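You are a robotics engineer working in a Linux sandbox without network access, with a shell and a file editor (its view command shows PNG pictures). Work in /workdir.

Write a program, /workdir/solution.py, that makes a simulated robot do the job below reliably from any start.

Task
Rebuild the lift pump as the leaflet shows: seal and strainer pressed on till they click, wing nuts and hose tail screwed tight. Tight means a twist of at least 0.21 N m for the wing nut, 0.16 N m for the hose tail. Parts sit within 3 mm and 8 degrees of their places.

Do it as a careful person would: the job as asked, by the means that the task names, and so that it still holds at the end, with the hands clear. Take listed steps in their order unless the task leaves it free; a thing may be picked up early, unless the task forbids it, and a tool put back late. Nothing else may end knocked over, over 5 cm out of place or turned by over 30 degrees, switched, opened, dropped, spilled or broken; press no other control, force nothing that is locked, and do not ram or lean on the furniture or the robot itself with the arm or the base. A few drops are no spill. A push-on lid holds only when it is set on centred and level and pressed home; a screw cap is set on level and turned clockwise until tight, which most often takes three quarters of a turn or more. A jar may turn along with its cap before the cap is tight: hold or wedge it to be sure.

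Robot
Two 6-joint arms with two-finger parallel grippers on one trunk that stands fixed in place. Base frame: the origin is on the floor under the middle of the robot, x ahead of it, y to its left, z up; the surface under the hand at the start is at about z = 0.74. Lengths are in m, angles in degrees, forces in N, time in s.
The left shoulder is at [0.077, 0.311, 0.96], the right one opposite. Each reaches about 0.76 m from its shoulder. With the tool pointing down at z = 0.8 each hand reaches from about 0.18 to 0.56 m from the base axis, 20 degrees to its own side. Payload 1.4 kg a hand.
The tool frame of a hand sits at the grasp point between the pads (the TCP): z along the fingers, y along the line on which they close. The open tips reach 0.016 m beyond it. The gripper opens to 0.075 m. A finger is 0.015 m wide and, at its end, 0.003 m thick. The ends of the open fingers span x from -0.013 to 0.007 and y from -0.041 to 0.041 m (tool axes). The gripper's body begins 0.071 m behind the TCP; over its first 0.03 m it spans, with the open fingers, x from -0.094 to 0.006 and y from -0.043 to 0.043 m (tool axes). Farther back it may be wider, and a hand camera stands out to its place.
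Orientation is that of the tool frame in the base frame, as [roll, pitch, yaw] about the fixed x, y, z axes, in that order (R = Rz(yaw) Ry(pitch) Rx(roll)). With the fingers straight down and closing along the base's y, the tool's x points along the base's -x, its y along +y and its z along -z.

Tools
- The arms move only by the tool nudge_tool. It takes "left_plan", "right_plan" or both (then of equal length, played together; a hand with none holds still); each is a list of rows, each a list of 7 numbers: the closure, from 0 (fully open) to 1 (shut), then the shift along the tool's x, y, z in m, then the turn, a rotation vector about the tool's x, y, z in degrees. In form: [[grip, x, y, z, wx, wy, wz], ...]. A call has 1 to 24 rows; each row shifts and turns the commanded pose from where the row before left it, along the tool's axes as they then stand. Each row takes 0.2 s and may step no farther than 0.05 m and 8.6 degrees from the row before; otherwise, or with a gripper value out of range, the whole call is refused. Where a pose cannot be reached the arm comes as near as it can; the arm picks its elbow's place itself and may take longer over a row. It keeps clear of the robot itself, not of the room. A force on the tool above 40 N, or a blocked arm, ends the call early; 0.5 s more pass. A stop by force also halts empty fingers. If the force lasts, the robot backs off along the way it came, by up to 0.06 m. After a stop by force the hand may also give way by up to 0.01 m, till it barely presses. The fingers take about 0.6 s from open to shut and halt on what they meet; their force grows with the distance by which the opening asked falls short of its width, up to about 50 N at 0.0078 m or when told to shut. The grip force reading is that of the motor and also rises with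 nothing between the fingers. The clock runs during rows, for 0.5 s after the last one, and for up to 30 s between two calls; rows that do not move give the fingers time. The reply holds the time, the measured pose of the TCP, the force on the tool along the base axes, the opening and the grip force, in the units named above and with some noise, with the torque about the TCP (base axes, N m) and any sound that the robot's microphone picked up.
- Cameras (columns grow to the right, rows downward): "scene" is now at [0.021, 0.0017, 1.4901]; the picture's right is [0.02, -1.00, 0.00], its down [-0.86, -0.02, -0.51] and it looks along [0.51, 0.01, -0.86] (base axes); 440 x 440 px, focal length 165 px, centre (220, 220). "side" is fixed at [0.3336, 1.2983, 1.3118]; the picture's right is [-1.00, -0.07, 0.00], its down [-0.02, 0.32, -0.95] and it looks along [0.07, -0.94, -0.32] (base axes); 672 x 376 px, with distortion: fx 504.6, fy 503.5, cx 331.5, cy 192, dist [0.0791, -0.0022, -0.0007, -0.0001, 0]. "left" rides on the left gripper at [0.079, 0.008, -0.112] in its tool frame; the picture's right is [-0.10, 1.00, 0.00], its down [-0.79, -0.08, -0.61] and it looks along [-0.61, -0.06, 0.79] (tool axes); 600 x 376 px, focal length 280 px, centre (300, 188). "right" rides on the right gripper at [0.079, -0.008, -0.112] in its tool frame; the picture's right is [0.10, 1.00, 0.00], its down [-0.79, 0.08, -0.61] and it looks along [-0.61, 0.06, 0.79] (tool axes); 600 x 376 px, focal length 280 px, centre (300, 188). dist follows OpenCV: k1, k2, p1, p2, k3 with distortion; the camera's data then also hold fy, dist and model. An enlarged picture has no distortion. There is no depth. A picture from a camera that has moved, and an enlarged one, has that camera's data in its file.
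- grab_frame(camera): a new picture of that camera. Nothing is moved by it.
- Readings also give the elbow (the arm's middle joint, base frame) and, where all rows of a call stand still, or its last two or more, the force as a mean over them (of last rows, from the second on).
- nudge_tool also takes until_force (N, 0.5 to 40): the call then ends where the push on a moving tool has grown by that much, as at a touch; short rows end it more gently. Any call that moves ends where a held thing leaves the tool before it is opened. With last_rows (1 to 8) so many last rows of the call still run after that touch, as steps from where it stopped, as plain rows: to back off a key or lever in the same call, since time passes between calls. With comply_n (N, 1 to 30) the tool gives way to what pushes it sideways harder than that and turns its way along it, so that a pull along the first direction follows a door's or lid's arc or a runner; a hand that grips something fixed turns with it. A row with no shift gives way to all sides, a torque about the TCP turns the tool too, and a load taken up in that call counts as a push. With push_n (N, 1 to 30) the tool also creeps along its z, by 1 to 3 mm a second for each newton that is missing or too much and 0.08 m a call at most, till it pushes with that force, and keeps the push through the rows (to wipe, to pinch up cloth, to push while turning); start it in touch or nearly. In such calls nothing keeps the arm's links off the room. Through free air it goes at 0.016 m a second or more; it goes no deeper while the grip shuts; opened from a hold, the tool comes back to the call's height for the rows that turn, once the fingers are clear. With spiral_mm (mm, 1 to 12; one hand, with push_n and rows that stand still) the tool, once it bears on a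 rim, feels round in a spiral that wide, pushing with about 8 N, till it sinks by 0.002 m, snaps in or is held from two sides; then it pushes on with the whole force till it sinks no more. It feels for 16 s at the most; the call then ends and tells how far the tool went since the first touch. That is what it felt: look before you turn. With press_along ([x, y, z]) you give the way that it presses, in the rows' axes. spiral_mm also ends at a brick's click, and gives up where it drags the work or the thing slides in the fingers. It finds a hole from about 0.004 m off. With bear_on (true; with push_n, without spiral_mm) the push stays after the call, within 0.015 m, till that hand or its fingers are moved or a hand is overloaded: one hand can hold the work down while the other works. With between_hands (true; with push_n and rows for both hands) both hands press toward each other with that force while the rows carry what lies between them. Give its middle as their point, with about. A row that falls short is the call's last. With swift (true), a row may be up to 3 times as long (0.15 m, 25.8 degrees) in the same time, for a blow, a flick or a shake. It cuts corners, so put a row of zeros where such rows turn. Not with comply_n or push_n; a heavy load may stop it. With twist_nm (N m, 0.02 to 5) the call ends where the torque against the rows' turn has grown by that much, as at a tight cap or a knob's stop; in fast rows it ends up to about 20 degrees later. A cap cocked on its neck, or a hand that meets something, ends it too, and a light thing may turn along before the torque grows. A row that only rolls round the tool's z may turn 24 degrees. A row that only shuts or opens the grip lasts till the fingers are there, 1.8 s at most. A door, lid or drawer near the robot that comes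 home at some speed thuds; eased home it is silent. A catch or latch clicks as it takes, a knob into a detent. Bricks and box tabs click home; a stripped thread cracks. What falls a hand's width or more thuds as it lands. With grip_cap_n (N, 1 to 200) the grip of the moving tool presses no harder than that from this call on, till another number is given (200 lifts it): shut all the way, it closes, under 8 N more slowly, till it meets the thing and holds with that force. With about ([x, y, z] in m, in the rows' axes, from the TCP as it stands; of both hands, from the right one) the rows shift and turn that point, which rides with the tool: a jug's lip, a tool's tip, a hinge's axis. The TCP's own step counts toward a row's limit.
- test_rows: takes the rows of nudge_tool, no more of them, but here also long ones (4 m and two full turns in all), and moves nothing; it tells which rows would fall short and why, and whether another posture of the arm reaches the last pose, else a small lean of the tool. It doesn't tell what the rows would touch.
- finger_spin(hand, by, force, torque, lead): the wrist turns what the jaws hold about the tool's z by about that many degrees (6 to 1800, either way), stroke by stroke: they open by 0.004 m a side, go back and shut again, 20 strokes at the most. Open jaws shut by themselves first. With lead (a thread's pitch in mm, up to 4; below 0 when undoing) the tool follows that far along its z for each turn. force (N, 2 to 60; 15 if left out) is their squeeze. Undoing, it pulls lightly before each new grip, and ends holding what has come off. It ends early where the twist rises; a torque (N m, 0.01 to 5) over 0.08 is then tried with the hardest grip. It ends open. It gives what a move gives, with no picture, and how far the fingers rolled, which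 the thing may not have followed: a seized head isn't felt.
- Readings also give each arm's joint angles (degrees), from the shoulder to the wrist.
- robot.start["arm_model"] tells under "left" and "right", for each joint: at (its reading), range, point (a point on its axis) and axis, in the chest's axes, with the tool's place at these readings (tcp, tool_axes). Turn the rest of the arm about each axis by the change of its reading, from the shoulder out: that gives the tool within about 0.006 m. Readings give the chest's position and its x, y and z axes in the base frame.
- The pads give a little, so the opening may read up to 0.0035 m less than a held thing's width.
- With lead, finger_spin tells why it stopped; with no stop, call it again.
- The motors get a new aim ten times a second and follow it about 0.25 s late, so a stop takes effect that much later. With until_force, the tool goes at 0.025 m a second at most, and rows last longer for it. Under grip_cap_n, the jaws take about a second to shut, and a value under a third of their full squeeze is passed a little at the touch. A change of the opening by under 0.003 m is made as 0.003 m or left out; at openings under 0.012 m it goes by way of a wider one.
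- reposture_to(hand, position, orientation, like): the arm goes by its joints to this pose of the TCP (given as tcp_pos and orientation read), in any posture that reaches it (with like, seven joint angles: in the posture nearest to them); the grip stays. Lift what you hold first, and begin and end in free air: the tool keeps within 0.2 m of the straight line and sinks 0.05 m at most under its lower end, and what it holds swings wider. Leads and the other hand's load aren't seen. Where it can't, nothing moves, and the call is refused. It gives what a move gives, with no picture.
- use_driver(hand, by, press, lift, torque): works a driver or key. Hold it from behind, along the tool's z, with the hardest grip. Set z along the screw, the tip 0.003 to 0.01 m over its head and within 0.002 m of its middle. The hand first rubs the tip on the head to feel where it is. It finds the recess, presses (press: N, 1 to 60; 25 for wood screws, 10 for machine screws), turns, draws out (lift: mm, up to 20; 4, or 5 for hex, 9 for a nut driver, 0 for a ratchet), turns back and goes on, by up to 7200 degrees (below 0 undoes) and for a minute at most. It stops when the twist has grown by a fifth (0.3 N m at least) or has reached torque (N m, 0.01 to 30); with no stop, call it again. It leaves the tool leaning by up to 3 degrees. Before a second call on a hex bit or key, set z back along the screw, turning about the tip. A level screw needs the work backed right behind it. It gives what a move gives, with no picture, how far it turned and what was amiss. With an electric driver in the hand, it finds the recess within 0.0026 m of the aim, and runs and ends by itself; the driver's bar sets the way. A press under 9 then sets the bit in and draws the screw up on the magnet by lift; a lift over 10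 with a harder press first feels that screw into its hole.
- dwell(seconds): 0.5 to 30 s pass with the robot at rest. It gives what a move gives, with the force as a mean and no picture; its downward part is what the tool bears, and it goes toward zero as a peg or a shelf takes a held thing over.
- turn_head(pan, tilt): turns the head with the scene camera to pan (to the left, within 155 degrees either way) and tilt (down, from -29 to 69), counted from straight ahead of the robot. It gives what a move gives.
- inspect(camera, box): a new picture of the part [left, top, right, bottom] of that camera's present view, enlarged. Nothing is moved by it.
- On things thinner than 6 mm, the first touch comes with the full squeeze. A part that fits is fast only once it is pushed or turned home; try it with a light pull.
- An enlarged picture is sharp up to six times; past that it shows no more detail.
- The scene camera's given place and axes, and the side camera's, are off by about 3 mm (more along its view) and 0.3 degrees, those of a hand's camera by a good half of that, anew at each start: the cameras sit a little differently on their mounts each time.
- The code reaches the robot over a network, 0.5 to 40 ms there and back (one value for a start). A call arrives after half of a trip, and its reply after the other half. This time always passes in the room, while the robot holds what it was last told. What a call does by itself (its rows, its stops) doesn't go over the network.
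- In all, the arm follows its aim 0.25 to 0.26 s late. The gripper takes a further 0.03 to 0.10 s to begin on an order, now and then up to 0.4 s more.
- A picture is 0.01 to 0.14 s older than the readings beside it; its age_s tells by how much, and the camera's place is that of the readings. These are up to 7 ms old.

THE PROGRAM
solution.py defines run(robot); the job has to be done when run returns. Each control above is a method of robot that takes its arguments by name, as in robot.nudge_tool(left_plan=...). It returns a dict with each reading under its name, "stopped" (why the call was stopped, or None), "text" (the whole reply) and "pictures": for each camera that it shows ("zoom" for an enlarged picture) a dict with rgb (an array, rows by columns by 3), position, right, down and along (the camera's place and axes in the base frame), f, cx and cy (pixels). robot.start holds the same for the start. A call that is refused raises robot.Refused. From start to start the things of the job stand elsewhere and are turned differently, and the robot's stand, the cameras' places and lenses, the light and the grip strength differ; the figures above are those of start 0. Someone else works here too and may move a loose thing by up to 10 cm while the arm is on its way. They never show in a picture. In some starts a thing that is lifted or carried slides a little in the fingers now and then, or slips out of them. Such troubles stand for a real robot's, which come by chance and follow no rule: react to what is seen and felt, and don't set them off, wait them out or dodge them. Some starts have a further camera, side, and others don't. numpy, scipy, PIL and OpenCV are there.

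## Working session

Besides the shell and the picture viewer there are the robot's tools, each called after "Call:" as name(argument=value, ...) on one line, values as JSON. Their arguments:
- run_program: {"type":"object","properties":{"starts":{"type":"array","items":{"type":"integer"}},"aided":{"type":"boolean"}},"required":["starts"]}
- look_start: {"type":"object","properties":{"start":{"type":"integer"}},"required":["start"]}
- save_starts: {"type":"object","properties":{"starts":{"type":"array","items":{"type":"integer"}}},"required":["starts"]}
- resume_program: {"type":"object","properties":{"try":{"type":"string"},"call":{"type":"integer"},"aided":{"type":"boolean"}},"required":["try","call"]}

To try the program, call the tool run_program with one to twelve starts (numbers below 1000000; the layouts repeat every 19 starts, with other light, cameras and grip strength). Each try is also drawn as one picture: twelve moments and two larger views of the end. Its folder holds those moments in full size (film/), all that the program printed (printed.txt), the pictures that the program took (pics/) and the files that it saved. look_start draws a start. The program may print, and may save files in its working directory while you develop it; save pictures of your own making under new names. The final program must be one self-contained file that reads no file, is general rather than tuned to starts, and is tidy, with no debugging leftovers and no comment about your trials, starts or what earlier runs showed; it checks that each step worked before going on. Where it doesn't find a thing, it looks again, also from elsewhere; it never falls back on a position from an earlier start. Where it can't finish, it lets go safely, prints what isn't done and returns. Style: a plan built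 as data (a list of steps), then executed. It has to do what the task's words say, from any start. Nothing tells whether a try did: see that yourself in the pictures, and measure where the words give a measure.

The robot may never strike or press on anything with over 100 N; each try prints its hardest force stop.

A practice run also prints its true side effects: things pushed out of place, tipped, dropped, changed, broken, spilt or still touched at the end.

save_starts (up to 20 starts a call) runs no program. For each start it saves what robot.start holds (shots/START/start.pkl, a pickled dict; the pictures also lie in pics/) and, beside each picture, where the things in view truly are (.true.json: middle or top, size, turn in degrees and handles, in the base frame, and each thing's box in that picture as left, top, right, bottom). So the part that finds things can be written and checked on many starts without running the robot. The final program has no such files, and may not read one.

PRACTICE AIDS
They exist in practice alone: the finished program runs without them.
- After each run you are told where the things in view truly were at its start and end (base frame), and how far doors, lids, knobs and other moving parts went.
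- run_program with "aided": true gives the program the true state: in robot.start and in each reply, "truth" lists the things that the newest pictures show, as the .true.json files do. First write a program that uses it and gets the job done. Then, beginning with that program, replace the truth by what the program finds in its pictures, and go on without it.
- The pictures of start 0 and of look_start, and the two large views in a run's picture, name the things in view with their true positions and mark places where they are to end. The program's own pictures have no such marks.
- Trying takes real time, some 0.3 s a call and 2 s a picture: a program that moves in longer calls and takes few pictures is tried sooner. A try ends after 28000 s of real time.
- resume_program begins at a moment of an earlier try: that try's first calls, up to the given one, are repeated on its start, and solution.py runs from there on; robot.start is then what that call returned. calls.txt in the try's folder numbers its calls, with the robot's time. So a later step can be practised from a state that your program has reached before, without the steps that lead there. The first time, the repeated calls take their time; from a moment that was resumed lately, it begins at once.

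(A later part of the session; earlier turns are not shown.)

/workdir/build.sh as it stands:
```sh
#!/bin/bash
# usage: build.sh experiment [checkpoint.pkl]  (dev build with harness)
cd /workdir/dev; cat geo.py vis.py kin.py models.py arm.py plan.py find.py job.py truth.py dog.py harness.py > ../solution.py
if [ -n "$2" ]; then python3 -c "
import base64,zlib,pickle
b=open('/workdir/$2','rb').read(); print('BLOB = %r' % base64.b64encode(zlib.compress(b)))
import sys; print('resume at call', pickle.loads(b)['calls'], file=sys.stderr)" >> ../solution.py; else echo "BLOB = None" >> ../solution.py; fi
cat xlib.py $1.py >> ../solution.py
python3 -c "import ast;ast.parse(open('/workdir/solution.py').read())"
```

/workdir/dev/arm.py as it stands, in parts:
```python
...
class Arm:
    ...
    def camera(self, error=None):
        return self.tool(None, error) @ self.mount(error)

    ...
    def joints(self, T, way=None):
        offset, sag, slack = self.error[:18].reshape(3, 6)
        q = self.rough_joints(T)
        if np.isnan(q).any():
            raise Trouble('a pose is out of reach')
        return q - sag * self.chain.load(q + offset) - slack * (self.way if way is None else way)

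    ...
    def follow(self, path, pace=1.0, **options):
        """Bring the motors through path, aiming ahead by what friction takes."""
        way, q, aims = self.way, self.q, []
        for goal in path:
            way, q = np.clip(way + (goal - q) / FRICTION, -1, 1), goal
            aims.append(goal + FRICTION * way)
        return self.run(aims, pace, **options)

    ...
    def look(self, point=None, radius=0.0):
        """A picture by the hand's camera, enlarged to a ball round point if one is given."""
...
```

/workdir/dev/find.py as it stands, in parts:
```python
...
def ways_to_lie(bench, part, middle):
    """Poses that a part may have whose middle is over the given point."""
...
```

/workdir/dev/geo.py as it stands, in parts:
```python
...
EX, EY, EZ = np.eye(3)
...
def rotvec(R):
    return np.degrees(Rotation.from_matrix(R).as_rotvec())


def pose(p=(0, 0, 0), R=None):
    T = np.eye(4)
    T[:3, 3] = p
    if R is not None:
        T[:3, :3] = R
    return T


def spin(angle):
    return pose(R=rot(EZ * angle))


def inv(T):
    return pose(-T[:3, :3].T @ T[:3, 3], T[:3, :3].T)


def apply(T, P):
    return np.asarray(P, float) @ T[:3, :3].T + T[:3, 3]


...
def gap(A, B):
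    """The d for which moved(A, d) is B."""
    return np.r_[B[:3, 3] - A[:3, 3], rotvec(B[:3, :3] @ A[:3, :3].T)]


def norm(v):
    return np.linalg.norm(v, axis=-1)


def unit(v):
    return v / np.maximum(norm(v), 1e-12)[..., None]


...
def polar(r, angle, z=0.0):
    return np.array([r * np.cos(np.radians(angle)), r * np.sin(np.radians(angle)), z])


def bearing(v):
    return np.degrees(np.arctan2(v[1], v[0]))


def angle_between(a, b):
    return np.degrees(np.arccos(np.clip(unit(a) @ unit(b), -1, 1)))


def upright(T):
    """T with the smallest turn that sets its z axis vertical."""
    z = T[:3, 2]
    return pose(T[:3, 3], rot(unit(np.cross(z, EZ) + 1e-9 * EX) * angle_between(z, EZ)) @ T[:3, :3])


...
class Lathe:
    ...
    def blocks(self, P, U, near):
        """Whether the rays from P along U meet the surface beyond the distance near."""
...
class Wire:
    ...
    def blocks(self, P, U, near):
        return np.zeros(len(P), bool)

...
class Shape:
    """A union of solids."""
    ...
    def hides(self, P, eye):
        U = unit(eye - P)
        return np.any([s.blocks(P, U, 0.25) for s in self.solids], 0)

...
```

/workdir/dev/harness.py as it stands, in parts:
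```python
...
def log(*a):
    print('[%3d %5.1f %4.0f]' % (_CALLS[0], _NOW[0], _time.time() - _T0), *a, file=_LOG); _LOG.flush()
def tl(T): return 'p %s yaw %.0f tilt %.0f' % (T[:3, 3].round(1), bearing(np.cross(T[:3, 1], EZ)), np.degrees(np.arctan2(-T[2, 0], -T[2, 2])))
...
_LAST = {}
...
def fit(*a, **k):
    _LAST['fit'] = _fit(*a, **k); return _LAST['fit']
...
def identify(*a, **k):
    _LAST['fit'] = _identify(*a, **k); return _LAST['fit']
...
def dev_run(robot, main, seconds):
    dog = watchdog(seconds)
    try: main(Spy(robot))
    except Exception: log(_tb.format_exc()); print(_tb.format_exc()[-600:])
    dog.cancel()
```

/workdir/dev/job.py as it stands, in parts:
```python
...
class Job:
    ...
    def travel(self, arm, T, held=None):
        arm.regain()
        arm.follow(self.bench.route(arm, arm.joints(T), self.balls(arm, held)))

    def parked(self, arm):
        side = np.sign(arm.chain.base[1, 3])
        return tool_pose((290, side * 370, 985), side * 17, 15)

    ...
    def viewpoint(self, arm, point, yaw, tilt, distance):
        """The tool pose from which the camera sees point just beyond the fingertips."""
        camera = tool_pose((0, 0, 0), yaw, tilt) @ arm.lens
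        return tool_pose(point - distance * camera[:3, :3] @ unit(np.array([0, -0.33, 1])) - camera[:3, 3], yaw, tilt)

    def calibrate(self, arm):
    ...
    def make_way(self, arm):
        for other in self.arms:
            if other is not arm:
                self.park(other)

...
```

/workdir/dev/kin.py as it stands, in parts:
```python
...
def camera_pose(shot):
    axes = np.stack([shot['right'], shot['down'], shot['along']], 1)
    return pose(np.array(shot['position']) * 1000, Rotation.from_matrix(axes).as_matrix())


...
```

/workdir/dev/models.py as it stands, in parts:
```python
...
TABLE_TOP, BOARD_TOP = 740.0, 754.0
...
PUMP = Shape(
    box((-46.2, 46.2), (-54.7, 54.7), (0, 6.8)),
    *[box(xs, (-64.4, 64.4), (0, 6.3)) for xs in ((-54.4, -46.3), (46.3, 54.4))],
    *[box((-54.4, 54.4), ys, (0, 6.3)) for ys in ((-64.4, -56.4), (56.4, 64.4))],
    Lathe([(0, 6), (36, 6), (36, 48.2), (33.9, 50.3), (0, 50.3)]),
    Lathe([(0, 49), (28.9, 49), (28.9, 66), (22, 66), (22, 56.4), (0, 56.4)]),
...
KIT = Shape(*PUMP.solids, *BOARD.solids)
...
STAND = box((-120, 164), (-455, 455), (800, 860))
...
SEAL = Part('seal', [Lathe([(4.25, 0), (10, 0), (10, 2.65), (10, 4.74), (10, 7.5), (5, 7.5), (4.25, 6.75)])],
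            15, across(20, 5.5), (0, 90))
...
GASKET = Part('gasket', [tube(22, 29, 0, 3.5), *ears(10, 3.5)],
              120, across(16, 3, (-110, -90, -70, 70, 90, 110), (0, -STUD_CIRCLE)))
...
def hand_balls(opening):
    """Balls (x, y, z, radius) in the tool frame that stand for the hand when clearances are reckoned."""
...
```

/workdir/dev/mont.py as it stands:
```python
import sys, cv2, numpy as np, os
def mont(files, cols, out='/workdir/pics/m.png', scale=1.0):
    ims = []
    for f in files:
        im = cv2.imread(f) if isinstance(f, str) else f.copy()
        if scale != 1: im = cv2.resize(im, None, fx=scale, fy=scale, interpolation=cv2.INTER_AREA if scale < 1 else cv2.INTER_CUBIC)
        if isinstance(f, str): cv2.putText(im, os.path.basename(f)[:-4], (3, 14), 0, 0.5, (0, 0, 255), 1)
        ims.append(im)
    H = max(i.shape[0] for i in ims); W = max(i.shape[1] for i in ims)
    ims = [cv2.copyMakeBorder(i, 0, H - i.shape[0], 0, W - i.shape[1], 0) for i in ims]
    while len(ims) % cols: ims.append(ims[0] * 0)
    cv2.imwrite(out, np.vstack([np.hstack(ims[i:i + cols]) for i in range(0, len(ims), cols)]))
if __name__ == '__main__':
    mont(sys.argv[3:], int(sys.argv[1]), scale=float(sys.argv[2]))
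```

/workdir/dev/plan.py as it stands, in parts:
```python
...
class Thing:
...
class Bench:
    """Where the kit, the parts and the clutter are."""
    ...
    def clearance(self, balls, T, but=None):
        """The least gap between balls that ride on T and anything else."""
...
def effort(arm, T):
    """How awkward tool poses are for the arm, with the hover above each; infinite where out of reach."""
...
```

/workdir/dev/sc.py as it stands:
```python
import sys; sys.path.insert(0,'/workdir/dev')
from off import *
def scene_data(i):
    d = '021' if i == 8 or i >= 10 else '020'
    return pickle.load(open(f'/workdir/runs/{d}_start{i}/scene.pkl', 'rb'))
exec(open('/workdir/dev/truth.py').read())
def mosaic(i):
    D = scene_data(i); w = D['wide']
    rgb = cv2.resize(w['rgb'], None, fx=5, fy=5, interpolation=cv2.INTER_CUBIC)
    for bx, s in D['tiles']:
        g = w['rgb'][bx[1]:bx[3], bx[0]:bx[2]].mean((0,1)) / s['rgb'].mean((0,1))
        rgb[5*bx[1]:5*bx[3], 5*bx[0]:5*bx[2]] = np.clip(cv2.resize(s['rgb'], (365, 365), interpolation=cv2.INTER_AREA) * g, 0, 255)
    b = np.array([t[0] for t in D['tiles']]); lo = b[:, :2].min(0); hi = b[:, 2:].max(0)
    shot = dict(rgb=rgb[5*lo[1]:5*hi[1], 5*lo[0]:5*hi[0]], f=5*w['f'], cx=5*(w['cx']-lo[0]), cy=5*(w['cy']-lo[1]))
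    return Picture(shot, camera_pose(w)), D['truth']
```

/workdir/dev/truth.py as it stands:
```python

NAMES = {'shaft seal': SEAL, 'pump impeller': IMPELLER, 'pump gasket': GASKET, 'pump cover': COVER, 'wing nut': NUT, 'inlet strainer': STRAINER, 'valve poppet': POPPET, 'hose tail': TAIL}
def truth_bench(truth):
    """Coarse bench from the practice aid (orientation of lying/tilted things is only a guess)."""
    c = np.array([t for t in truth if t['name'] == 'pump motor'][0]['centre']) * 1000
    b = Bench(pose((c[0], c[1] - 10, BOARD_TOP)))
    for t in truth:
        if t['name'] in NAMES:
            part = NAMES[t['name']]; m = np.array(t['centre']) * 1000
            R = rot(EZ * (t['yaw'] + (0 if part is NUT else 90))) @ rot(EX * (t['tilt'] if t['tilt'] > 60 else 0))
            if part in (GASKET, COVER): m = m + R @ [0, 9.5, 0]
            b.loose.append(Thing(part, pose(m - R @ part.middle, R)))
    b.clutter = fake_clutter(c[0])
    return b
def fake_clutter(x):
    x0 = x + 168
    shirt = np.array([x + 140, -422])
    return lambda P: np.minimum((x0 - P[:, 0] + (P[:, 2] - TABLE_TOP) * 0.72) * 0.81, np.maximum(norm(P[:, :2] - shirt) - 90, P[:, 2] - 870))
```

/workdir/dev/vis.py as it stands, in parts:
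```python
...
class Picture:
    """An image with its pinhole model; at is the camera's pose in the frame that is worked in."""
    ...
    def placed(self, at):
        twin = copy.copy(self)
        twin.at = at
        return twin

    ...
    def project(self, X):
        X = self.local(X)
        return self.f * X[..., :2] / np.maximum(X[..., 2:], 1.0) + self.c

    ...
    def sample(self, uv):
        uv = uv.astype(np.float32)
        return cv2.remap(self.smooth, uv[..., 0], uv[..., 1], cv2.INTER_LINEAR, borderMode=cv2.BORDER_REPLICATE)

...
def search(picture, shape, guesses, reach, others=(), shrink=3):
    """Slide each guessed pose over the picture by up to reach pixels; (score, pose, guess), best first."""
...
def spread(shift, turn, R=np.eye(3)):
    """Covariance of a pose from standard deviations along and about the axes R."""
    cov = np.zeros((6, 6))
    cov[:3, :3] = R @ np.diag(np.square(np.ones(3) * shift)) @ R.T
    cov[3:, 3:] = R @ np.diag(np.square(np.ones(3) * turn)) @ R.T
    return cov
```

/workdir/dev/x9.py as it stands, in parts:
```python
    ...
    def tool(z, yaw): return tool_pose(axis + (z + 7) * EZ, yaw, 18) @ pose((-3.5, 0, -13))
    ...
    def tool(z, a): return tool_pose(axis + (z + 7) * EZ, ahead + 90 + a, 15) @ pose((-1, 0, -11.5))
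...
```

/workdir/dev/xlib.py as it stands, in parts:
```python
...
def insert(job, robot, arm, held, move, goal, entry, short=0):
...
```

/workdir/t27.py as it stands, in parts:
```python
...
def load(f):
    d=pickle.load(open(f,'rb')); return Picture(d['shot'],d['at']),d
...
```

```bash
cd /workdir; cat > t32.py <<'EOF'
import sys; sys.path.insert(0,'/workdir/dev')
from sc import *
boards = pickle.load(open('boards.pkl','rb'))
out = {}; tiles = []
for i in range(19):
    p, truth = mosaic(i); B = boards[i]; L = upright(B); L[2,3] = BOARD_TOP
    p = p.placed(L @ inv(B) @ p.at); bench = Bench(L)
    g = np.array([(x, y, 0) for x in range(-110, 111, 10) for y in range(-270, 271, 10)], float)
    wood = np.median(p.sample(p.project(apply(L, g))[None])[0], 0)
    res = []
    for t in truth:
        if t['name'] not in NAMES: continue
        part = NAMES[t['name']]; m = np.array(t['centre']) * 1000
        t0 = time.time(); r = identify(bench, p, part, ways_to_lie(bench, part, m), 12, [(PUMP, L), (Shape(STAND), np.eye(4))])
        c = p.project(apply(r.T, part.middle)); R = int(part.radius * 1.3)
        uv = c + np.mgrid[-R:R+1, -R:R+1].reshape(2, -1).T
        U = unit(np.c_[(uv - p.c) / p.f, np.ones(len(uv))] @ p.at[:3, :3].T); Ti = inv(r.T); eye = apply(Ti, p.at[:3, 3])
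        hit = np.any([s.blocks(np.tile(eye, (len(U), 1)), U @ Ti[:3, :3].T, 0) for s in part.shape.solids], 0)
        col = p.sample(uv[hit][None])[0]
        res.append((part.name, r.T, r.share, col, t))
        print(i, part.name, '%.2f' % r.share, (apply(r.T, part.middle) - m).round(0), 'tilt %.0f/%d' % (angle_between(r.T[:3, 2], EZ), t['tilt']), len(col), (np.median(col, 0) / wood), '%.1fs' % (time.time() - t0), file=open('t32.txt', 'a'))
    out[i] = (wood, res); print(i, wood)
pickle.dump(out, open('cols.pkl', 'wb'))
EOF
rm -f t32.txt; timeout 550 python3 t32.py; sort -k2,2 -k1,1n t32.txt | grep -v "^[0-9]* \(seal\|impeller\|gasket\)" | cut -c1-110; grep "^[0-4] \(seal\|impeller\|gasket\)" t32.txt
```

```text
0 [227.19 198.7  151.18]
1 [246.95 229.49 183.28]
2 [218.91 188.04 140.8 ]
3 [218.21 186.18 138.51]
4 [220.36 187.51 137.34]
5 [218.6  187.82 138.48]
6 [211.41 179.98 134.72]
7 [226.41 185.82 134.58]
8 [219.72 200.35 152.35]
9 [227.08 210.57 166.18]
10 [230.75 186.92 133.58]
11 [243.6  217.01 164.03]
12 [251.95 190.48 127.37]
13 [253.92 216.42 154.32]
14 [243.89 219.56 177.72]
15 [213.21 179.54 125.98]
16 [229.29 210.25 160.55]
17 [254.95 225.18 171.58]
18 [213.68 185.67 137.03]
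0 cover 0.31 [-3. -1. -9.] tilt 3/13 3527 [0.62 0.74 1.  ] 0.3s
1 cover 0.47 [-6. -4. -6.] tilt 8/0 2818 [0.71 0.84 1.12] 0.3s
2 cover 0.37 [ 10. -12. -12.] tilt 2/0 5110 [0.67 0.8  1.1 ] 0.3s
3 cover 0.61 [ 9.  8. -3.] tilt 15/14 5226 [0.61 0.72 0.99] 0.3s
4 cover 0.68 [-7.  2. -4.] tilt 15/14 5487 [0.64 0.76 1.04] 0.3s
5 cover 0.64 [-11.   3.  -0.] tilt 0/0 4720 [0.73 0.87 1.19] 0.2s
6 cover 0.69 [13.  3. -2.] tilt 18/19 4253 [0.61 0.72 1.01] 0.3s
7 cover 0.44 [15.  1. -5.] tilt 13/14 6427 [0.63 0.75 1.03] 0.3s
8 cover 0.34 [ 7.  6. -1.] tilt 1/0 6213 [0.79 0.91 1.07] 0.2s
9 cover 0.40 [-12.   8.  -0.] tilt 1/0 3506 [0.74 0.87 1.14] 0.2s
10 cover 0.34 [ 12.  -1. -14.] tilt 2/0 4585 [0.7  0.81 1.11] 0.3s
11 cover 0.37 [14. -3. -9.] tilt 9/13 4700 [0.73 0.86 1.17] 0.3s
12 cover 0.48 [ 5. 12.  0.] tilt 4/0 2816 [0.7  0.83 1.16] 0.3s
13 cover 0.32 [-7.  7. -9.] tilt 8/13 5733 [0.71 0.85 1.16] 0.3s
14 cover 0.62 [-6.  8.  3.] tilt 0/0 3788 [0.72 0.87 1.2 ] 0.2s
15 cover 0.35 [ -5. -12.   2.] tilt 13/13 3440 [0.58 0.69 0.96] 0.3s
16 cover 0.39 [-0. 11. -0.] tilt 7/0 4073 [0.69 0.81 1.11] 0.3s
17 cover 0.56 [10. -2. -4.] tilt 12/12 6664 [0.68 0.79 1.08] 0.2s
18 cover 0.64 [-12.   0.  -0.] tilt 0/0 3593 [0.68 0.81 1.14] 0.2s
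0 hose tail 0.60 [ 8.  1. -0.] tilt 0/0 944 [0.46 0.4  0.21] 0.3s
1 hose tail 0.47 [ 3. -4. -0.] tilt 2/0 908 [0.74 0.58 0.29] 0.4s
2 hose tail 0.56 [-1.  3. -0.] tilt 0/0 1314 [0.49 0.42 0.2 ] 0.2s
3 hose tail 0.54 [-1.  1. -0.] tilt 0/0 1040 [0.62 0.53 0.28] 0.2s
4 hose tail 0.50 [ 3. -3. -1.] tilt 108/107 1044 [0.49 0.44 0.23] 0.2s
5 hose tail 0.67 [-3. -4. -0.] tilt 1/0 1049 [0.73 0.57 0.27] 0.3s
6 hose tail 0.51 [ 3.  1. -0.] tilt 0/0 1157 [0.71 0.55 0.27] 0.2s
7 hose tail 0.48 [ 5. -2. -0.] tilt 33/30 1332 [0.55 0.48 0.24] 0.3s
8 hose tail 0.48 [ -4.  -6. -11.] tilt 112/29 1413 [0.38 0.41 0.31] 0.2s
9 hose tail 0.51 [-4.  2. -0.] tilt 0/0 929 [0.72 0.57 0.29] 0.3s
10 hose tail 0.55 [-7. -1. -0.] tilt 0/0 1257 [0.45 0.4  0.19] 0.2s
11 hose tail 0.37 [-1.  0.  0.] tilt 4/0 1096 [0.55 0.45 0.23] 0.3s
12 hose tail 0.58 [ 1.  2. -0.] tilt 0/0 1147 [0.46 0.39 0.18] 0.2s
13 hose tail 0.53 [ 2.  9. -0.] tilt 0/0 1223 [0.71 0.55 0.26] 0.2s
14 hose tail 0.62 [-5. -3. -0.] tilt 0/0 1268 [0.46 0.4  0.21] 0.2s
15 hose tail 0.40 [-0.  2. -5.] tilt 105/0 674 [0.71 0.55 0.26] 0.3s
16 hose tail 0.57 [-2.  1. -0.] tilt 0/0 970 [0.58 0.49 0.24] 0.5s
17 hose tail 0.50 [-1. -5.  1.] tilt 106/107 1526 [0.43 0.38 0.2 ] 0.2s
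18 hose tail 0.54 [-2. -2.  1.] tilt 1/0 1105 [0.59 0.48 0.24] 0.3s
0 poppet 0.70 [ 8.  1. -0.] tilt 0/0 309 [0.36 0.62 0.48] 0.3s
1 poppet 0.71 [ 15.   4. -14.] tilt 1/0 335 [0.29 0.6  0.46] 0.5s
2 poppet 0.73 [-1.  3.  0.] tilt 1/0 446 [0.31 0.63 0.48] 0.4s
3 poppet 0.67 [-1.  1.  0.] tilt 0/0 511 [0.19 0.47 0.38] 0.2s
4 poppet 0.71 [ 2. -3.  0.] tilt 0/0 500 [0.31 0.58 0.44] 0.2s
5 poppet 0.67 [-3. -4. -0.] tilt 0/0 420 [0.21 0.51 0.41] 0.2s
6 poppet 0.66 [ 3.  1. -0.] tilt 1/0 453 [0.31 0.61 0.48] 0.5s
7 poppet 0.63 [ 4. -1. -0.] tilt 0/0 540 [0.24 0.57 0.45] 0.2s
8 poppet 0.66 [ 8. -4. -0.] tilt 0/0 593 [0.22 0.54 0.43] 0.2s
9 poppet 0.58 [-3.  2. -0.] tilt 2/0 328 [0.29 0.6  0.51] 0.4s
10 poppet 0.69 [-6. -0. -0.] tilt 0/0 424 [0.23 0.56 0.45] 0.4s
11 poppet 0.45 [1. 1. 0.] tilt 89/90 406 [0.34 0.76 0.66] 0.3s
12 poppet 0.59 [ 1.  2. -0.] tilt 91/90 308 [0.38 0.81 0.69] 0.3s
13 poppet 0.70 [ 2.  8. -0.] tilt 0/0 519 [0.24 0.56 0.44] 0.2s
14 poppet 0.68 [-4. -3. -0.] tilt 1/0 398 [0.33 0.63 0.49] 0.5s
15 poppet 0.60 [-3.  2. -0.] tilt 0/0 257 [0.22 0.49 0.39] 0.4s
16 poppet 0.68 [-2.  1. -0.] tilt 0/0 405 [0.24 0.59 0.47] 0.4s
17 poppet 0.68 [-0. -5. -0.] tilt 0/0 504 [0.3  0.54 0.4 ] 0.2s
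18 poppet 0.67 [-1. -1. -0.] tilt 1/0 357 [0.32 0.65 0.53] 0.5s
0 strainer 0.61 [ 7. -0.  0.] tilt 2/0 988 [0.95 1.04 0.79] 0.4s
1 strainer 0.70 [ 2. -4. -0.] tilt 0/0 1403 [0.91 0.94 0.68] 0.3s
2 strainer 0.63 [0. 2. 0.] tilt 0/0 1594 [1.03 1.05 0.53] 0.3s
3 strainer 0.52 [-2.  0. -0.] tilt 0/0 1282 [1.   1.08 0.64] 0.4s
4 strainer 0.65 [ 1. -4. -0.] tilt 0/0 1832 [0.96 0.98 0.7 ] 0.2s
5 strainer 0.67 [-2. -4.  0.] tilt 0/0 1307 [1.03 1.06 0.69] 0.3s
6 strainer 0.68 [ 1.  1. -0.] tilt 0/0 1686 [1.05 1.03 0.66] 0.2s
7 strainer 0.57 [ 2. -2. -0.] tilt 0/0 2222 [1.02 1.04 0.75] 0.2s
8 strainer 0.62 [ 6. -5. -0.] tilt 0/0 2387 [0.95 0.95 0.6 ] 0.2s
9 strainer 0.65 [-5.  1. -0.] tilt 0/0 1304 [1.   1.07 0.63] 0.3s
10 strainer 0.67 [-4. -1.  0.] tilt 0/0 1428 [0.95 0.95 0.44] 0.4s
11 strainer 0.67 [1. 0. 0.] tilt 1/0 1204 [0.94 1.02 0.71] 0.4s
12 strainer 0.62 [1. 1. 0.] tilt 0/0 1321 [0.93 1.04 0.64] 0.3s
13 strainer 0.59 [4. 8. 0.] tilt 2/0 1618 [0.91 1.   0.46] 0.4s
14 strainer 0.65 [-4. -3.  0.] tilt 0/0 1270 [0.94 0.99 0.62] 0.5s
15 strainer 0.54 [-1. -1.  0.] tilt 180/180 1313 [0.81 0.78 0.44] 0.3s
16 strainer 0.55 [1. 1. 0.] tilt 0/180 1153 [0.86 0.81 0.42] 0.3s
17 strainer 0.60 [-0. -6.  0.] tilt 0/0 1855 [0.95 0.99 0.83] 0.2s
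18 strainer 0.69 [-1. -3. -0.] tilt 0/0 1386 [0.95 0.91 0.45] 0.3s
0 wing nut 0.49 [11. -1. -1.] tilt 113/90 273 [1.05 1.16 1.47] 0.5s
0 wing nut 0.50 [10. -2. -6.] tilt 84/90 393 [0.98 1.09 1.4 ] 0.7s
0 wing nut 0.57 [-2.  6. 11.] tilt 76/117 226 [0.58 0.72 0.84] 0.7s
1 wing nut 0.36 [ 8. -1. -1.] tilt 117/90 356 [0.99 1.04 1.2 ] 0.4s
1 wing nut 0.42 [ 4. -9. -1.] tilt 113/90 414 [0.61 0.73 0.92] 0.4s
1 wing nut 0.51 [ 2. -4. -0.] tilt 91/90 394 [0.95 1.03 1.27] 0.4s
2 wing nut 0.48 [ 1.  3. -0.] tilt 111/90 557 [0.97 1.14 1.55] 0.4s
2 wing nut 0.48 [-0.  3. -0.] tilt 91/90 539 [0.79 0.95 1.26] 0.5s
2 wing nut 0.53 [-1.  3. -0.] tilt 91/90 595 [0.98 1.16 1.54] 0.4s
3 wing nut 0.37 [-5.  9.  5.] tilt 131/76 274 [0.49 0.68 0.78] 0.8s
3 wing nut 0.44 [-1.  1. -0.] tilt 91/90 445 [0.96 1.09 1.41] 0.7s
3 wing nut 0.48 [ 1. -4. -0.] tilt 91/90 376 [0.8  0.96 1.27] 0.5s
4 wing nut 0.51 [ 1. -4. -1.] tilt 91/90 412 [0.96 1.1  1.41] 0.7s
4 wing nut 0.51 [11. -7. -0.] tilt 91/90 548 [0.73 0.89 1.16] 0.5s
4 wing nut 0.55 [1. 1. 5.] tilt 111/90 419 [0.65 0.78 0.99] 0.8s
5 wing nut 0.44 [-2. -4. -0.] tilt 91/90 382 [1.07 1.24 1.65] 0.5s
5 wing nut 0.52 [-1. -6. -1.] tilt 112/90 486 [1.08 1.27 1.71] 0.4s
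5 wing nut 0.63 [ 1. -6. -7.] tilt 109/90 462 [1.12 1.3  1.75] 0.7s
6 wing nut 0.51 [3. 0. 0.] tilt 89/90 465 [0.92 1.07 1.42] 0.4s
6 wing nut 0.54 [2. 1. 0.] tilt 1/0 401 [0.55 0.69 0.89] 0.7s
6 wing nut 0.60 [ 2.  0. -1.] tilt 93/90 554 [0.98 1.16 1.56] 0.4s
7 wing nut 0.43 [ 3. -2. -0.] tilt 90/90 610 [1.04 1.22 1.59] 0.5s
7 wing nut 0.53 [13.  3.  0.] tilt 107/90 733 [0.4  0.54 0.63] 0.3s
7 wing nut 0.64 [ 5. -2. -6.] tilt 91/90 690 [1.05 1.25 1.66] 0.5s
8 wing nut 0.50 [ 9. -8. -2.] tilt 121/90 682 [0.94 1.06 1.4 ] 1.0s
8 wing nut 0.51 [ 8. -4.  1.] tilt 87/90 675 [0.76 0.87 1.16] 0.6s
8 wing nut 0.53 [ 8. -6. -1.] tilt 94/90 557 [1.06 1.18 1.55] 0.5s
9 wing nut 0.41 [-6.  2. -0.] tilt 90/90 518 [0.85 1.   1.3 ] 0.5s
9 wing nut 0.43 [10.  0. -1.] tilt 114/90 432 [0.34 0.46 0.56] 0.4s
9 wing nut 0.56 [-1.  1. -1.] tilt 116/90 395 [1.05 1.15 1.44] 0.4s
10 wing nut 0.45 [-12.  -1.   8.] tilt 64/90 501 [0.48 0.63 0.75] 0.7s
10 wing nut 0.46 [-12.  -5.  -2.] tilt 117/90 441 [0.78 0.79 0.82] 0.4s
10 wing nut 0.55 [10. -9. -1.] tilt 112/90 458 [0.41 0.57 0.68] 0.4s
11 wing nut 0.45 [ 0.  0. -0.] tilt 91/90 490 [1.01 1.12 1.45] 0.7s
11 wing nut 0.49 [ 4. -1. -1.] tilt 118/90 384 [1.02 1.13 1.47] 0.5s
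11 wing nut 0.53 [-0.  1. -0.] tilt 91/90 413 [0.81 0.94 1.22] 0.7s
12 wing nut 0.41 [ 3.  1. -0.] tilt 91/90 302 [1.   1.25 1.75] 0.4s
12 wing nut 0.45 [1. 1. 0.] tilt 90/90 387 [0.91 1.07 1.38] 0.4s
12 wing nut 0.55 [-16.   5.  -1.] tilt 113/90 316 [0.65 0.66 0.59] 0.5s
13 wing nut 0.41 [-1. 13. -1.] tilt 117/90 495 [0.41 0.58 0.7 ] 0.4s
13 wing nut 0.51 [ 5.  5. -1.] tilt 114/90 586 [0.86 1.01 1.35] 0.4s
13 wing nut 0.57 [ 5.  6. -1.] tilt 113/90 584 [0.96 1.12 1.56] 0.4s
14 wing nut 0.42 [-4. -4.  0.] tilt 90/90 516 [0.83 0.94 1.19] 0.4s
14 wing nut 0.56 [-2. -7. -1.] tilt 117/90 476 [0.76 0.89 1.15] 0.4s
14 wing nut 0.62 [-0. -4. -1.] tilt 117/90 365 [0.97 1.08 1.32] 0.7s
15 wing nut 0.46 [-1. -0. -0.] tilt 91/90 357 [0.93 1.03 1.32] 0.4s
15 wing nut 0.60 [3. 3. 8.] tilt 119/90 344 [0.32 0.44 0.53] 0.8s
15 wing nut 0.69 [-0. -8. -1.] tilt 111/90 272 [0.89 0.96 1.1 ] 0.4s
16 wing nut 0.00 [0. 0. 2.] tilt 0/90 318 [0.37 0.44 0.61] 0.3s
16 wing nut 0.55 [-0.  1. -0.] tilt 93/90 366 [0.93 1.06 1.37] 0.7s
16 wing nut 0.62 [ 0.  0. -3.] tilt 105/90 441 [1.05 1.15 1.49] 0.4s
17 wing nut 0.45 [-1. -6. -0.] tilt 90/90 525 [0.94 1.06 1.37] 0.5s
17 wing nut 0.46 [-1. -9. -1.] tilt 113/90 581 [0.88 1.01 1.34] 0.4s
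17 wing nut 0.55 [ 7. -6.  0.] tilt 109/90 589 [0.61 0.67 0.86] 0.7s
18 wing nut 0.46 [-1. -2. -0.] tilt 91/90 456 [0.94 1.1  1.48] 0.4s
18 wing nut 0.47 [-0. -2.  0.] tilt 88/90 422 [1.11 1.27 1.68] 0.4s
18 wing nut 0.59 [13.  2. -0.] tilt 110/90 403 [0.32 0.44 0.53] 0.4s
0 impeller 0.56 [ 8.  1. -1.] tilt 0/0 1136 [0.86 0.96 1.21] 0.6s
0 gasket 0.58 [14. 14. -8.] tilt 0/0 1565 [1.   0.56 0.59] 0.2s
0 seal 0.39 [8. 1. 6.] tilt 91/0 293 [0.36 0.4  0.52] 0.3s
1 impeller 0.53 [ 2. -4. -0.] tilt 0/0 1330 [0.88 0.97 1.19] 0.5s
1 gasket 0.59 [ 9. 10. -8.] tilt 0/0 1826 [1.   0.57 0.6 ] 0.2s
1 seal 0.49 [ 3. -4. -0.] tilt 0/0 387 [0.35 0.39 0.5 ] 0.3s
2 impeller 0.62 [-0.  3. -1.] tilt 0/0 1711 [0.87 0.99 1.26] 0.3s
2 gasket 0.62 [ 5. 16. -8.] tilt 1/0 2360 [1.04 0.55 0.59] 0.2s
2 seal 0.47 [-0.  3. -0.] tilt 0/0 482 [0.31 0.35 0.47] 0.3s
3 impeller 0.62 [-1.  1. -1.] tilt 0/0 1798 [0.86 0.97 1.23] 0.4s
3 gasket 0.62 [ 5. 14. -8.] tilt 1/0 2392 [1.02 0.54 0.57] 0.2s
3 seal 0.47 [-1.  1. -0.] tilt 0/0 492 [0.32 0.37 0.48] 0.6s
4 impeller 0.63 [ 2. -3. -1.] tilt 0/0 1941 [0.87 0.99 1.25] 0.4s
4 gasket 0.64 [ 8. 10. -8.] tilt 1/0 2552 [1.02 0.55 0.57] 0.2s
4 seal 0.47 [ 2. -4. -0.] tilt 0/0 528 [0.33 0.37 0.49] 0.6s
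```

```bash
cd /workdir/dev; cat > x11.py <<'EOF'
def overview(robot):
    wide = robot.grab_frame(camera='scene')['pictures']['scene']
    at, size, tile, zoom = camera_pose(wide), wide['rgb'].shape[0], 88, 5
    uv = Picture(wide, at).project(np.array([(x, y, TABLE_TOP) for x in (190, 740) for y in (-480, 480)]))
    low, high = np.clip(uv.min(0), 0, size).astype(int), np.clip(uv.max(0), 0, size)
    count = np.ceil((high - low) / tile).astype(int)
    low = np.minimum(low, size - tile * count)
    rows = []
    for v in low[1] + tile * np.arange(count[1]):
        rows.append([])
        for u in low[0] + tile * np.arange(count[0]):
            rgb = robot.inspect(camera='scene', box=[int(n) for n in (u, v, u + tile, v + tile)])['pictures']['zoom']['rgb']
            gain = wide['rgb'][v:v + tile, u:u + tile].mean((0, 1)) / rgb.mean((0, 1))
            rows[-1].append(cv2.resize(rgb, (zoom * tile,) * 2) * gain)
    shot = dict(rgb=np.clip(np.vstack([np.hstack(row) for row in rows]), 0, 255).astype(np.uint8), f=zoom * wide['f'], cx=zoom * (wide['cx'] - low[0]), cy=zoom * (wide['cy'] - low[1]))
    return Picture(shot, at)

def find_board(p):
    guesses = [pose((x, 0, BOARD_TOP)) @ spin(a) for x in (340, 440, 540) for a in (-6, 0, 6)]
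    best, eye = None, p.at[:3, 3]
    for s, T, g in search(p, KIT, guesses, 130, shrink=4)[:3]:
        b = T[:3, 3]; T = pose(eye + (b - eye) * (BOARD_TOP - eye[2]) / (b[2] - eye[2]), g[:3, :3])
        r = fit([p], KIT, T, T, spread((20, 20, 5), (0.5, 0.5, 5)), reaches=(24, 16, 10, 6, 4, 3))
        if best is None or r.share > best.share: best = r
    return best

def vantages(job, point, size):
    ring = np.array([point + polar(size, a) for a in range(0, 360, 45)])
    options = []
    for arm in job.arms:
        ahead = bearing(point - arm.chain.base[:3, 3])
        for turn in range(-90, 91, 30):
            for tilt in range(-20, 51, 10):
                T = job.viewpoint(arm, point, ahead + turn, tilt, 215)
                options.append((float(effort(arm, T)) + tilt / 15, arm, T))
    for cost, arm, T in sorted(options, key=lambda o: o[0]):
        eye = (T @ arm.lens)[:3, 3]
        if np.isfinite(cost) and job.bench.clearance(hand_balls(75), T) > 15 and not (
                STAND.blocks(ring, unit(eye - ring), 0).any() or PUMP.hides(apply(inv(job.bench.board), ring), apply(inv(job.bench.board), eye)).any()):
            yield arm, T

def main(robot):
    job = Job(robot); truth0 = robot.start['truth']
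    for arm in job.arms: arm.follow([arm.joints(job.parked(arm))], 2)
    robot.turn_head(pan=0, tilt=60)
    p = overview(robot); r = find_board(p); L = upright(r.T); L[2, 3] = BOARD_TOP
    log('board', r.share, r.T[:3, 3], rotvec(r.T[:3, :3]))
    truth = robot.truth
    out = dict(scene=dict(shot=p.shot, at=L @ inv(r.T) @ p.at), board=L, truth=truth, views=[], cal=[])
    job.bench = bench = Bench(L); bench.clutter = fake_clutter(L[0, 3])
    off = np.array([t for t in truth0 + truth if t['name'] == 'pump impeller'][0]['centre']) * 1000 - apply(L, (-75, 180, 15)); off[2] = 0
    out['off'] = off; log('offset', off)
    things = []
    for t in truth + truth0:
        m = np.array(t['centre']) * 1000 - off
        if t['name'] in NAMES and not any(norm(m - x[1]) < 3 for x in things): things.append((NAMES[t['name']], m, t))
    bench.loose = [Thing(part, pose(m - part.middle)) for part, m, t in things]
    for arm in job.arms:
        job.make_way(arm); job.calibrate(arm); q = _LAST['pic']
        out['cal'].append(dict(hand=arm.hand, shot=q.shot, at=arm.camera(), tool=arm.tool()))
    for part, m, t in sorted(things, key=lambda x: x[1][1]):
        first = None
        for arm, T in vantages(job, m, part.radius):
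            if first is not None and (arm is not first[0] or norm(gap(T, first[1])[3:]) < 40): continue
            try:
                job.make_way(arm); job.travel(arm, T)
            except Trouble as e:
                log('trouble', e); continue
            q = arm.look(m, part.radius + 20)
            out['views'].append(dict(part=part.name, m=m, truth=t, shot=q.shot, at=q.at, tool=arm.tool(), hand=arm.hand, first=first is None)); log(part.name, arm.hand, tl(T))
            if first is not None or part in (SEAL, GASKET): break
            first = (arm, T)
        else: log('no vantage', part.name, m)
    pickle.dump(out, open('views.pkl', 'wb')); log('done')
def run(robot): dev_run(robot, main, 500)
EOF
cd ..; ./build.sh x11
```

```text
(no output)
```

Call:
run_program(starts=[19,20,21,22], aided=true)

```text
start 19: the program ran to its end; ended at 64 s after 75 calls; force stops 0; side effects: none; picture: runs/022_start19/film.png
truly, at the start (base frame, m): pump impeller middle [0.42, 0.2, 0.769], turned -90.0 degrees; pump gasket middle [0.53, 0.184, 0.764], turned -90.0 degrees; pump cover middle [0.346, -0.003, 0.761], turned 7.0 degrees; valve poppet middle [0.463, 0.265, 0.773], turned -56.0 degrees; shaft seal middle [0.42, 0.135, 0.765], turned -90.0 degrees; wing nut middle [0.634, -0.166, 0.746], turned 55.0 degrees; wing nut middle [0.576, -0.045, 0.761], turned -156.0 degrees; wing nut middle [0.373, -0.25, 0.761], turned 33.0 degrees; inlet strainer middle [0.566, -0.254, 0.765], turned 16.0 degrees; hose tail middle [0.355, 0.33, 0.758], turned 46.0 degrees; pump motor middle [0.495, 0.03, 0.797], turned -90.0 degrees; lift pump kit board middle [0.495, 0.02, 0.753], turned -90.0 degrees
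truly, at the end (base frame, m): pump impeller middle [0.42, 0.2, 0.769], turned -90.0 degrees; pump gasket middle [0.53, 0.184, 0.764], turned -90.0 degrees; pump cover middle [0.346, -0.003, 0.761], turned 7.0 degrees; valve poppet middle [0.463, 0.265, 0.773], turned -56.0 degrees; shaft seal middle [0.42, 0.135, 0.765], turned -90.0 degrees; wing nut middle [0.634, -0.166, 0.746], turned 55.0 degrees; wing nut middle [0.576, -0.045, 0.761], turned -156.0 degrees; wing nut middle [0.373, -0.25, 0.761], turned 33.0 degrees; inlet strainer middle [0.566, -0.254, 0.765], turned 16.0 degrees; hose tail middle [0.355, 0.33, 0.758], turned 46.0 degrees; pump motor middle [0.495, 0.03, 0.797], turned -90.0 degrees; lift pump kit board middle [0.495, 0.02, 0.753], turned -90.0 degrees; orange t-shirt middle [0.634, -0.422, 0.777], its own corners (two of the hem, then the upper outer ends) [[0.562, -0.421, 0.741], [0.633, -0.408, 0.742], [0.686, -0.511, 0.741], [0.585, -0.348, 0.742]], the middle of its top edge [0.723, -0.433, 0.745], 18% lying open

start 20: the program ran to its end; ended at 67 s after 74 calls; force stops 0; side effects: none; picture: runs/022_start20/film.png
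truly, at the start (base frame, m): pump impeller middle [0.42, 0.25, 0.769], turned -90.0 degrees; pump gasket middle [0.53, 0.234, 0.764], turned -90.0 degrees; pump cover middle [0.593, -0.157, 0.766], turned -10.0 degrees; valve poppet middle [0.61, 0.358, 0.773], turned 148.0 degrees; shaft seal middle [0.42, 0.185, 0.765], turned -90.0 degrees; wing nut middle [0.493, -0.103, 0.761], turned -164.0 degrees; wing nut middle [0.323, 0.01, 0.747], turned -26.0 degrees; wing nut middle [0.402, -0.111, 0.761], turned -21.0 degrees; inlet strainer middle [0.344, -0.129, 0.751], turned -68.0 degrees; hose tail middle [0.568, 0.312, 0.772], turned 95.0 degrees; pump motor middle [0.495, 0.08, 0.797], turned -90.0 degrees; lift pump kit board middle [0.495, 0.07, 0.753], turned -90.0 degrees
truly, at the end (base frame, m): pump impeller middle [0.42, 0.25, 0.769], turned -90.0 degrees; pump gasket middle [0.53, 0.234, 0.764], turned -90.0 degrees; pump cover middle [0.593, -0.157, 0.766], turned -10.0 degrees; valve poppet middle [0.61, 0.358, 0.773], turned 148.0 degrees; shaft seal middle [0.42, 0.185, 0.765], turned -90.0 degrees; wing nut middle [0.493, -0.103, 0.761], turned -164.0 degrees; wing nut middle [0.323, 0.01, 0.747], turned -26.0 degrees; wing nut middle [0.402, -0.111, 0.761], turned -21.0 degrees; inlet strainer middle [0.344, -0.129, 0.751], turned -68.0 degrees; hose tail middle [0.568, 0.312, 0.772], turned 95.0 degrees; pump motor middle [0.495, 0.08, 0.797], turned -90.0 degrees; lift pump kit board middle [0.495, 0.07, 0.753], turned -90.0 degrees; lift pump leaflet middle [0.77, 0.052, 0.873], turned -87.0 degrees; orange t-shirt middle [0.634, -0.372, 0.777], its own corners (two of the hem, then the upper outer ends) [[0.563, -0.371, 0.741], [0.633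, -0.358, 0.742], [0.686, -0.461, 0.741], [0.585, -0.298, 0.742]], the middle of its top edge [0.723, -0.383, 0.745], 18% lying open

start 21: the program ran to its end; ended at 29 s after 43 calls; force stops 0; side effects: none; picture: runs/022_start21/film.png
truly, at the start (base frame, m): pump impeller middle [0.42, 0.15, 0.769], turned -90.0 degrees; pump gasket middle [0.53, 0.134, 0.764], turned -90.0 degrees; pump cover middle [0.367, -0.227, 0.766], turned 114.0 degrees; valve poppet middle [0.519, 0.246, 0.773], turned -74.0 degrees; shaft seal middle [0.42, 0.085, 0.765], turned -90.0 degrees; wing nut middle [0.325, 0.088, 0.747], turned -122.0 degrees; wing nut middle [0.442, -0.339, 0.747], turned 68.0 degrees; wing nut middle [0.32, -0.054, 0.747], turned 82.0 degrees; inlet strainer middle [0.46, -0.215, 0.765], turned 76.0 degrees; hose tail middle [0.421, 0.287, 0.758], turned -1.0 degrees; pump motor middle [0.495, -0.02, 0.797], turned -90.0 degrees; lift pump kit board middle [0.495, -0.03, 0.753], turned -90.0 degrees
truly, at the end (base frame, m): pump impeller middle [0.42, 0.15, 0.769], turned -90.0 degrees; pump gasket middle [0.53, 0.134, 0.764], turned -90.0 degrees; pump cover middle [0.367, -0.227, 0.766], turned 114.0 degrees; valve poppet middle [0.519, 0.246, 0.773], turned -74.0 degrees; shaft seal middle [0.42, 0.085, 0.765], turned -90.0 degrees; wing nut middle [0.325, 0.088, 0.747], turned -122.0 degrees; wing nut middle [0.442, -0.339, 0.747], turned 68.0 degrees; wing nut middle [0.32, -0.054, 0.747], turned 82.0 degrees; inlet strainer middle [0.46, -0.215, 0.765], turned 76.0 degrees; hose tail middle [0.421, 0.287, 0.758], turned -1.0 degrees; pump motor middle [0.495, -0.02, 0.797], turned -90.0 degrees; lift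 pump kit board middle [0.495, -0.03, 0.753], turned -90.0 degrees; lift pump leaflet middle [0.766, -0.064, 0.873], turned -81.0 degrees
Traceback (most recent call last):
  File "solution.py", line 1195, in dev_run
    try: main(Spy(robot))
         ~~~~^^^^^^^^^^^^
  File "solution.py", line 1325, in main
    job.make_way(arm); job.calibrate(arm); q = _LAST['pic']
                       ~~~~~~~~~~~~~^^^^^
  File "solution.py", line 1034, in calibrate
    raise Trouble('the hand camera does not find the pump')
<run_path>.Trouble: the hand camera does not find the pump

start 22: the program ran to its end; ended at 63 s after 72 calls; force stops 0; side effects: none; picture: runs/022_start22/film.png
truly, at the start (base frame, m): pump impeller middle [0.42, 0.15, 0.769], turned -90.0 degrees; pump gasket middle [0.53, 0.134, 0.764], turned -90.0 degrees; pump cover middle [0.33, -0.041, 0.757], turned -136.0 degrees; valve poppet middle [0.343, 0.207, 0.759], turned 71.0 degrees; shaft seal middle [0.42, 0.085, 0.765], turned -90.0 degrees; wing nut middle [0.631, -0.098, 0.749], turned -103.0 degrees; wing nut middle [0.539, -0.344, 0.747], turned -11.0 degrees; wing nut middle [0.451, -0.258, 0.761], turned 142.0 degrees; inlet strainer middle [0.582, -0.241, 0.765], turned 124.0 degrees; hose tail middle [0.641, 0.225, 0.758], turned 81.0 degrees; pump motor middle [0.495, -0.02, 0.797], turned -90.0 degrees; lift pump kit board middle [0.495, -0.03, 0.753], turned -90.0 degrees
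truly, at the end (base frame, m): pump impeller middle [0.42, 0.15, 0.769], turned -90.0 degrees; pump gasket middle [0.53, 0.134, 0.764], turned -90.0 degrees; pump cover middle [0.33, -0.041, 0.757], turned -136.0 degrees; valve poppet middle [0.343, 0.207, 0.759], turned 71.0 degrees; shaft seal middle [0.42, 0.085, 0.765], turned -90.0 degrees; wing nut middle [0.631, -0.098, 0.749], turned -103.0 degrees; wing nut middle [0.539, -0.344, 0.747], turned -11.0 degrees; wing nut middle [0.451, -0.258, 0.761], turned 142.0 degrees; inlet strainer middle [0.582, -0.241, 0.765], turned 124.0 degrees; hose tail middle [0.641, 0.225, 0.758], turned 81.0 degrees; pump motor middle [0.495, -0.02, 0.797], turned -90.0 degrees; lift pump kit board middle [0.495, -0.03, 0.753], turned -90.0 degrees; lift pump leaflet middle [0.788, -0.067, 0.873], turned -82.0 degrees; orange t-shirt middle [0.634, -0.472, 0.777], its own corners (two of the hem, then the upper outer ends) [[0.562, -0.471, 0.741], [0.633, -0.458, 0.742], [0.686, -0.561, 0.741], [0.585, -0.398, 0.742]], the middle of its top edge [0.723, -0.483, 0.745], 18% lying open
```

```bash
cd /workdir; cat runs/022_start21/log.txt | cut -c1-200; grep -v "^$" runs/022_start19/log.txt | cut -c1-170
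```

```text
[ 10   3.0    5] board 0.7105587448199884 [500.63 -28.5  752.09] [0.14 0.03 0.01]
[ 10   3.0    5] offset [-5.59 -1.49  0.  ]
[ 12   6.8    8]  learn left True [-0. -0.  0. -0. -0. -0.] mount [-0.77  0.62 -1.63] o001_learn
[ 14   6.8    9]  learn left True [ 4.98  9.14 -1.54  1.9   2.67  1.17] mount [-0.77  0.64 -1.63] o002_learn
[ 17   9.3   12]  learn left True [ 0.87  0.33 -4.58 -0.34  0.06 -0.06] mount [-0.79  0.66 -1.6 ] o003_learn
[ 20  10.9   15]  learn left True [ 0.08 -0.88 -0.63  0.08  0.05 -0.12] mount [-0.78  0.65 -1.64] o004_learn
[ 23  13.1   18]  learn left True [ 0.23  0.8  -0.22  0.07 -0.04  0.01] mount [-0.77  0.64 -1.64] o005_learn
[ 26  18.8   22]  learn right True [ 0. -0.  0.  0. -0. -0.] mount [0.16 1.41 0.01] o006_learn
[ 28  18.8   23]  learn right True [-0.35 -7.48 -4.38 -3.19  4.37 -2.5 ] mount [ 0.18  1.42 -0.01] o007_learn
[ 31  21.1   26]  learn right False [ 0.  0.  0. -0.  0.  0.] mount [ 0.18  1.42 -0.01] o008_learn
[ 34  23.2   29]  learn right False [ 0.  0.  0. -0.  0.  0.] mount [ 0.18  1.42 -0.01] o009_learn
[ 37  25.7   32]  learn right True [-2.1  -0.26 -0.16 -0.    0.09  0.02] mount [ 0.17  1.43 -0.02] o010_learn
[ 40  27.4   34]  learn right False [ 0.  0.  0.  0. -0.  0.] mount [ 0.17  1.43 -0.02] o011_learn
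[ 43  29.4   38]  learn right False [ 0.  0.  0.  0. -0.  0.] mount [ 0.17  1.43 -0.02] o012_learn
[ 43  29.4   38] Traceback (most recent call last):
  File "solution.py", line 1195, in dev_run
    try: main(Spy(robot))
         ~~~~^^^^^^^^^^^^
  File "solution.py", line 1325, in main
    job.make_way(arm); job.calibrate(arm); q = _LAST['pic']
                       ~~~~~~~~~~~~~^^^^^
  File "solution.py", line 1034, in calibrate
    raise Trouble('the hand camera does not find the pump')
<run_path>.Trouble: the hand camera does not find the pump

[ 10   3.1    5] board 0.6605478538326377 [491.41  19.17 754.88] [ 0.09  0.12 -0.05]
[ 10   3.1    5] offset [3.42 0.76 0.  ]
[ 12   6.2    8]  learn left True [-0. -0.  0. -0. -0.  0.] mount [ 0.61  1.77 -0.65] o001_learn
[ 14   6.2    9]  learn left True [-6.19 -6.58  4.89 -0.97 -2.06 -2.77] mount [ 0.6   1.78 -0.65] o002_learn
[ 17   8.2   11]  learn left True [ 2.11  3.61  0.39 -0.11 -0.56  0.37] mount [ 0.66  1.76 -0.73] o003_learn
[ 20  10.3   14]  learn left True [ 0.17  1.53  0.14  0.02 -0.05  0.37] mount [ 0.66  1.76 -0.74] o004_learn
[ 23  11.9   17]  learn left True [ 0.22  0.29 -0.17 -0.02  0.02  0.1 ] mount [ 0.65  1.76 -0.72] o005_learn
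[ 26  17.4   21]  learn right True [ 0. -0.  0.  0. -0.  0.] mount [ 1.55  1.79 -0.77] o006_learn
[ 28  17.4   22]  learn right True [ -6.41 -12.34  -2.3   -3.49   2.91  -1.22] mount [ 1.56  1.79 -0.78] o007_learn
[ 31  19.7   25]  learn right False [ 0.  0.  0. -0.  0.  0.] mount [ 1.56  1.79 -0.78] o008_learn
[ 34  21.8   28]  learn right True [ 6.3   0.41 -1.94  0.42  0.44  0.09] mount [ 1.55  1.79 -0.76] o009_learn
[ 37  23.4   31]  learn right True [ 1.35 -1.18  0.45 -0.06 -0.02 -0.17] mount [ 1.51  1.78 -0.65] o010_learn
[ 40  25.3   33]  learn right True [ 2.24 -0.37  0.7   0.2  -0.21  0.05] mount [ 1.55  1.83 -0.73] o011_learn
[ 42  27.4   37] strainer right p [ 538.4 -255.4  852.8] yaw 5 tilt 20
[ 44  29.9   40] strainer right p [ 551.  -276.   852.8] yaw 65 tilt 20
[ 46  32.1   42] wing nut right p [ 376.6 -248.1  851.7] yaw 9 tilt -0
[ 48  34.3   44] wing nut right p [ 375.4 -255.5  851.7] yaw -51 tilt -0
[ 50  36.6   46] wing nut right p [ 592.2 -174.1  828.2] yaw 13 tilt 30
[ 50  36.6   46] no vantage wing nut [ 630.58 -166.76  746.  ]
[ 52  37.8   47] wing nut right p [536.9 -61.7 843.2] yaw 26 tilt 30
[ 54  40.2   50] wing nut right p [567.7 -98.3 835.2] yaw 86 tilt 40
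[ 56  43.0   52] cover right p [346.5   2.6 851.7] yaw 46 tilt -0
[ 58  45.1   54] cover right p [339.    2.8 851.7] yaw 106 tilt -0
[ 61  50.8   59] seal left p [409.4 137.  855.9] yaw -25 tilt 10
[ 63  52.0   60] gasket left p [503.8 188.4 852.2] yaw -14 tilt 20
[ 65  53.1   61] impeller left p [409.  200.8 859.9] yaw -16 tilt 10
[ 67  55.3   63] impeller left p [418.1 191.1 859.9] yaw -76 tilt -0
[ 69  57.6   65] poppet left p [451.9 264.4 863.9] yaw -5 tilt 10
[ 71  59.8   67] poppet left p [455.9 271.  863.9] yaw -65 tilt 10
[ 73  62.1   69] hose tail left p [359.8 329.5 848.9] yaw 6 tilt -0
[ 75  64.3   71] hose tail left p [355.9 322.3 848.9] yaw -54 tilt -0
[ 75  64.3   71] done
```

```bash
cd /workdir; python3 dev/mont.py 3 0.85 runs/022_start21/o00[7-9]*.png runs/022_start21/o01[0-2]*.png
```

```text
(no output)
```

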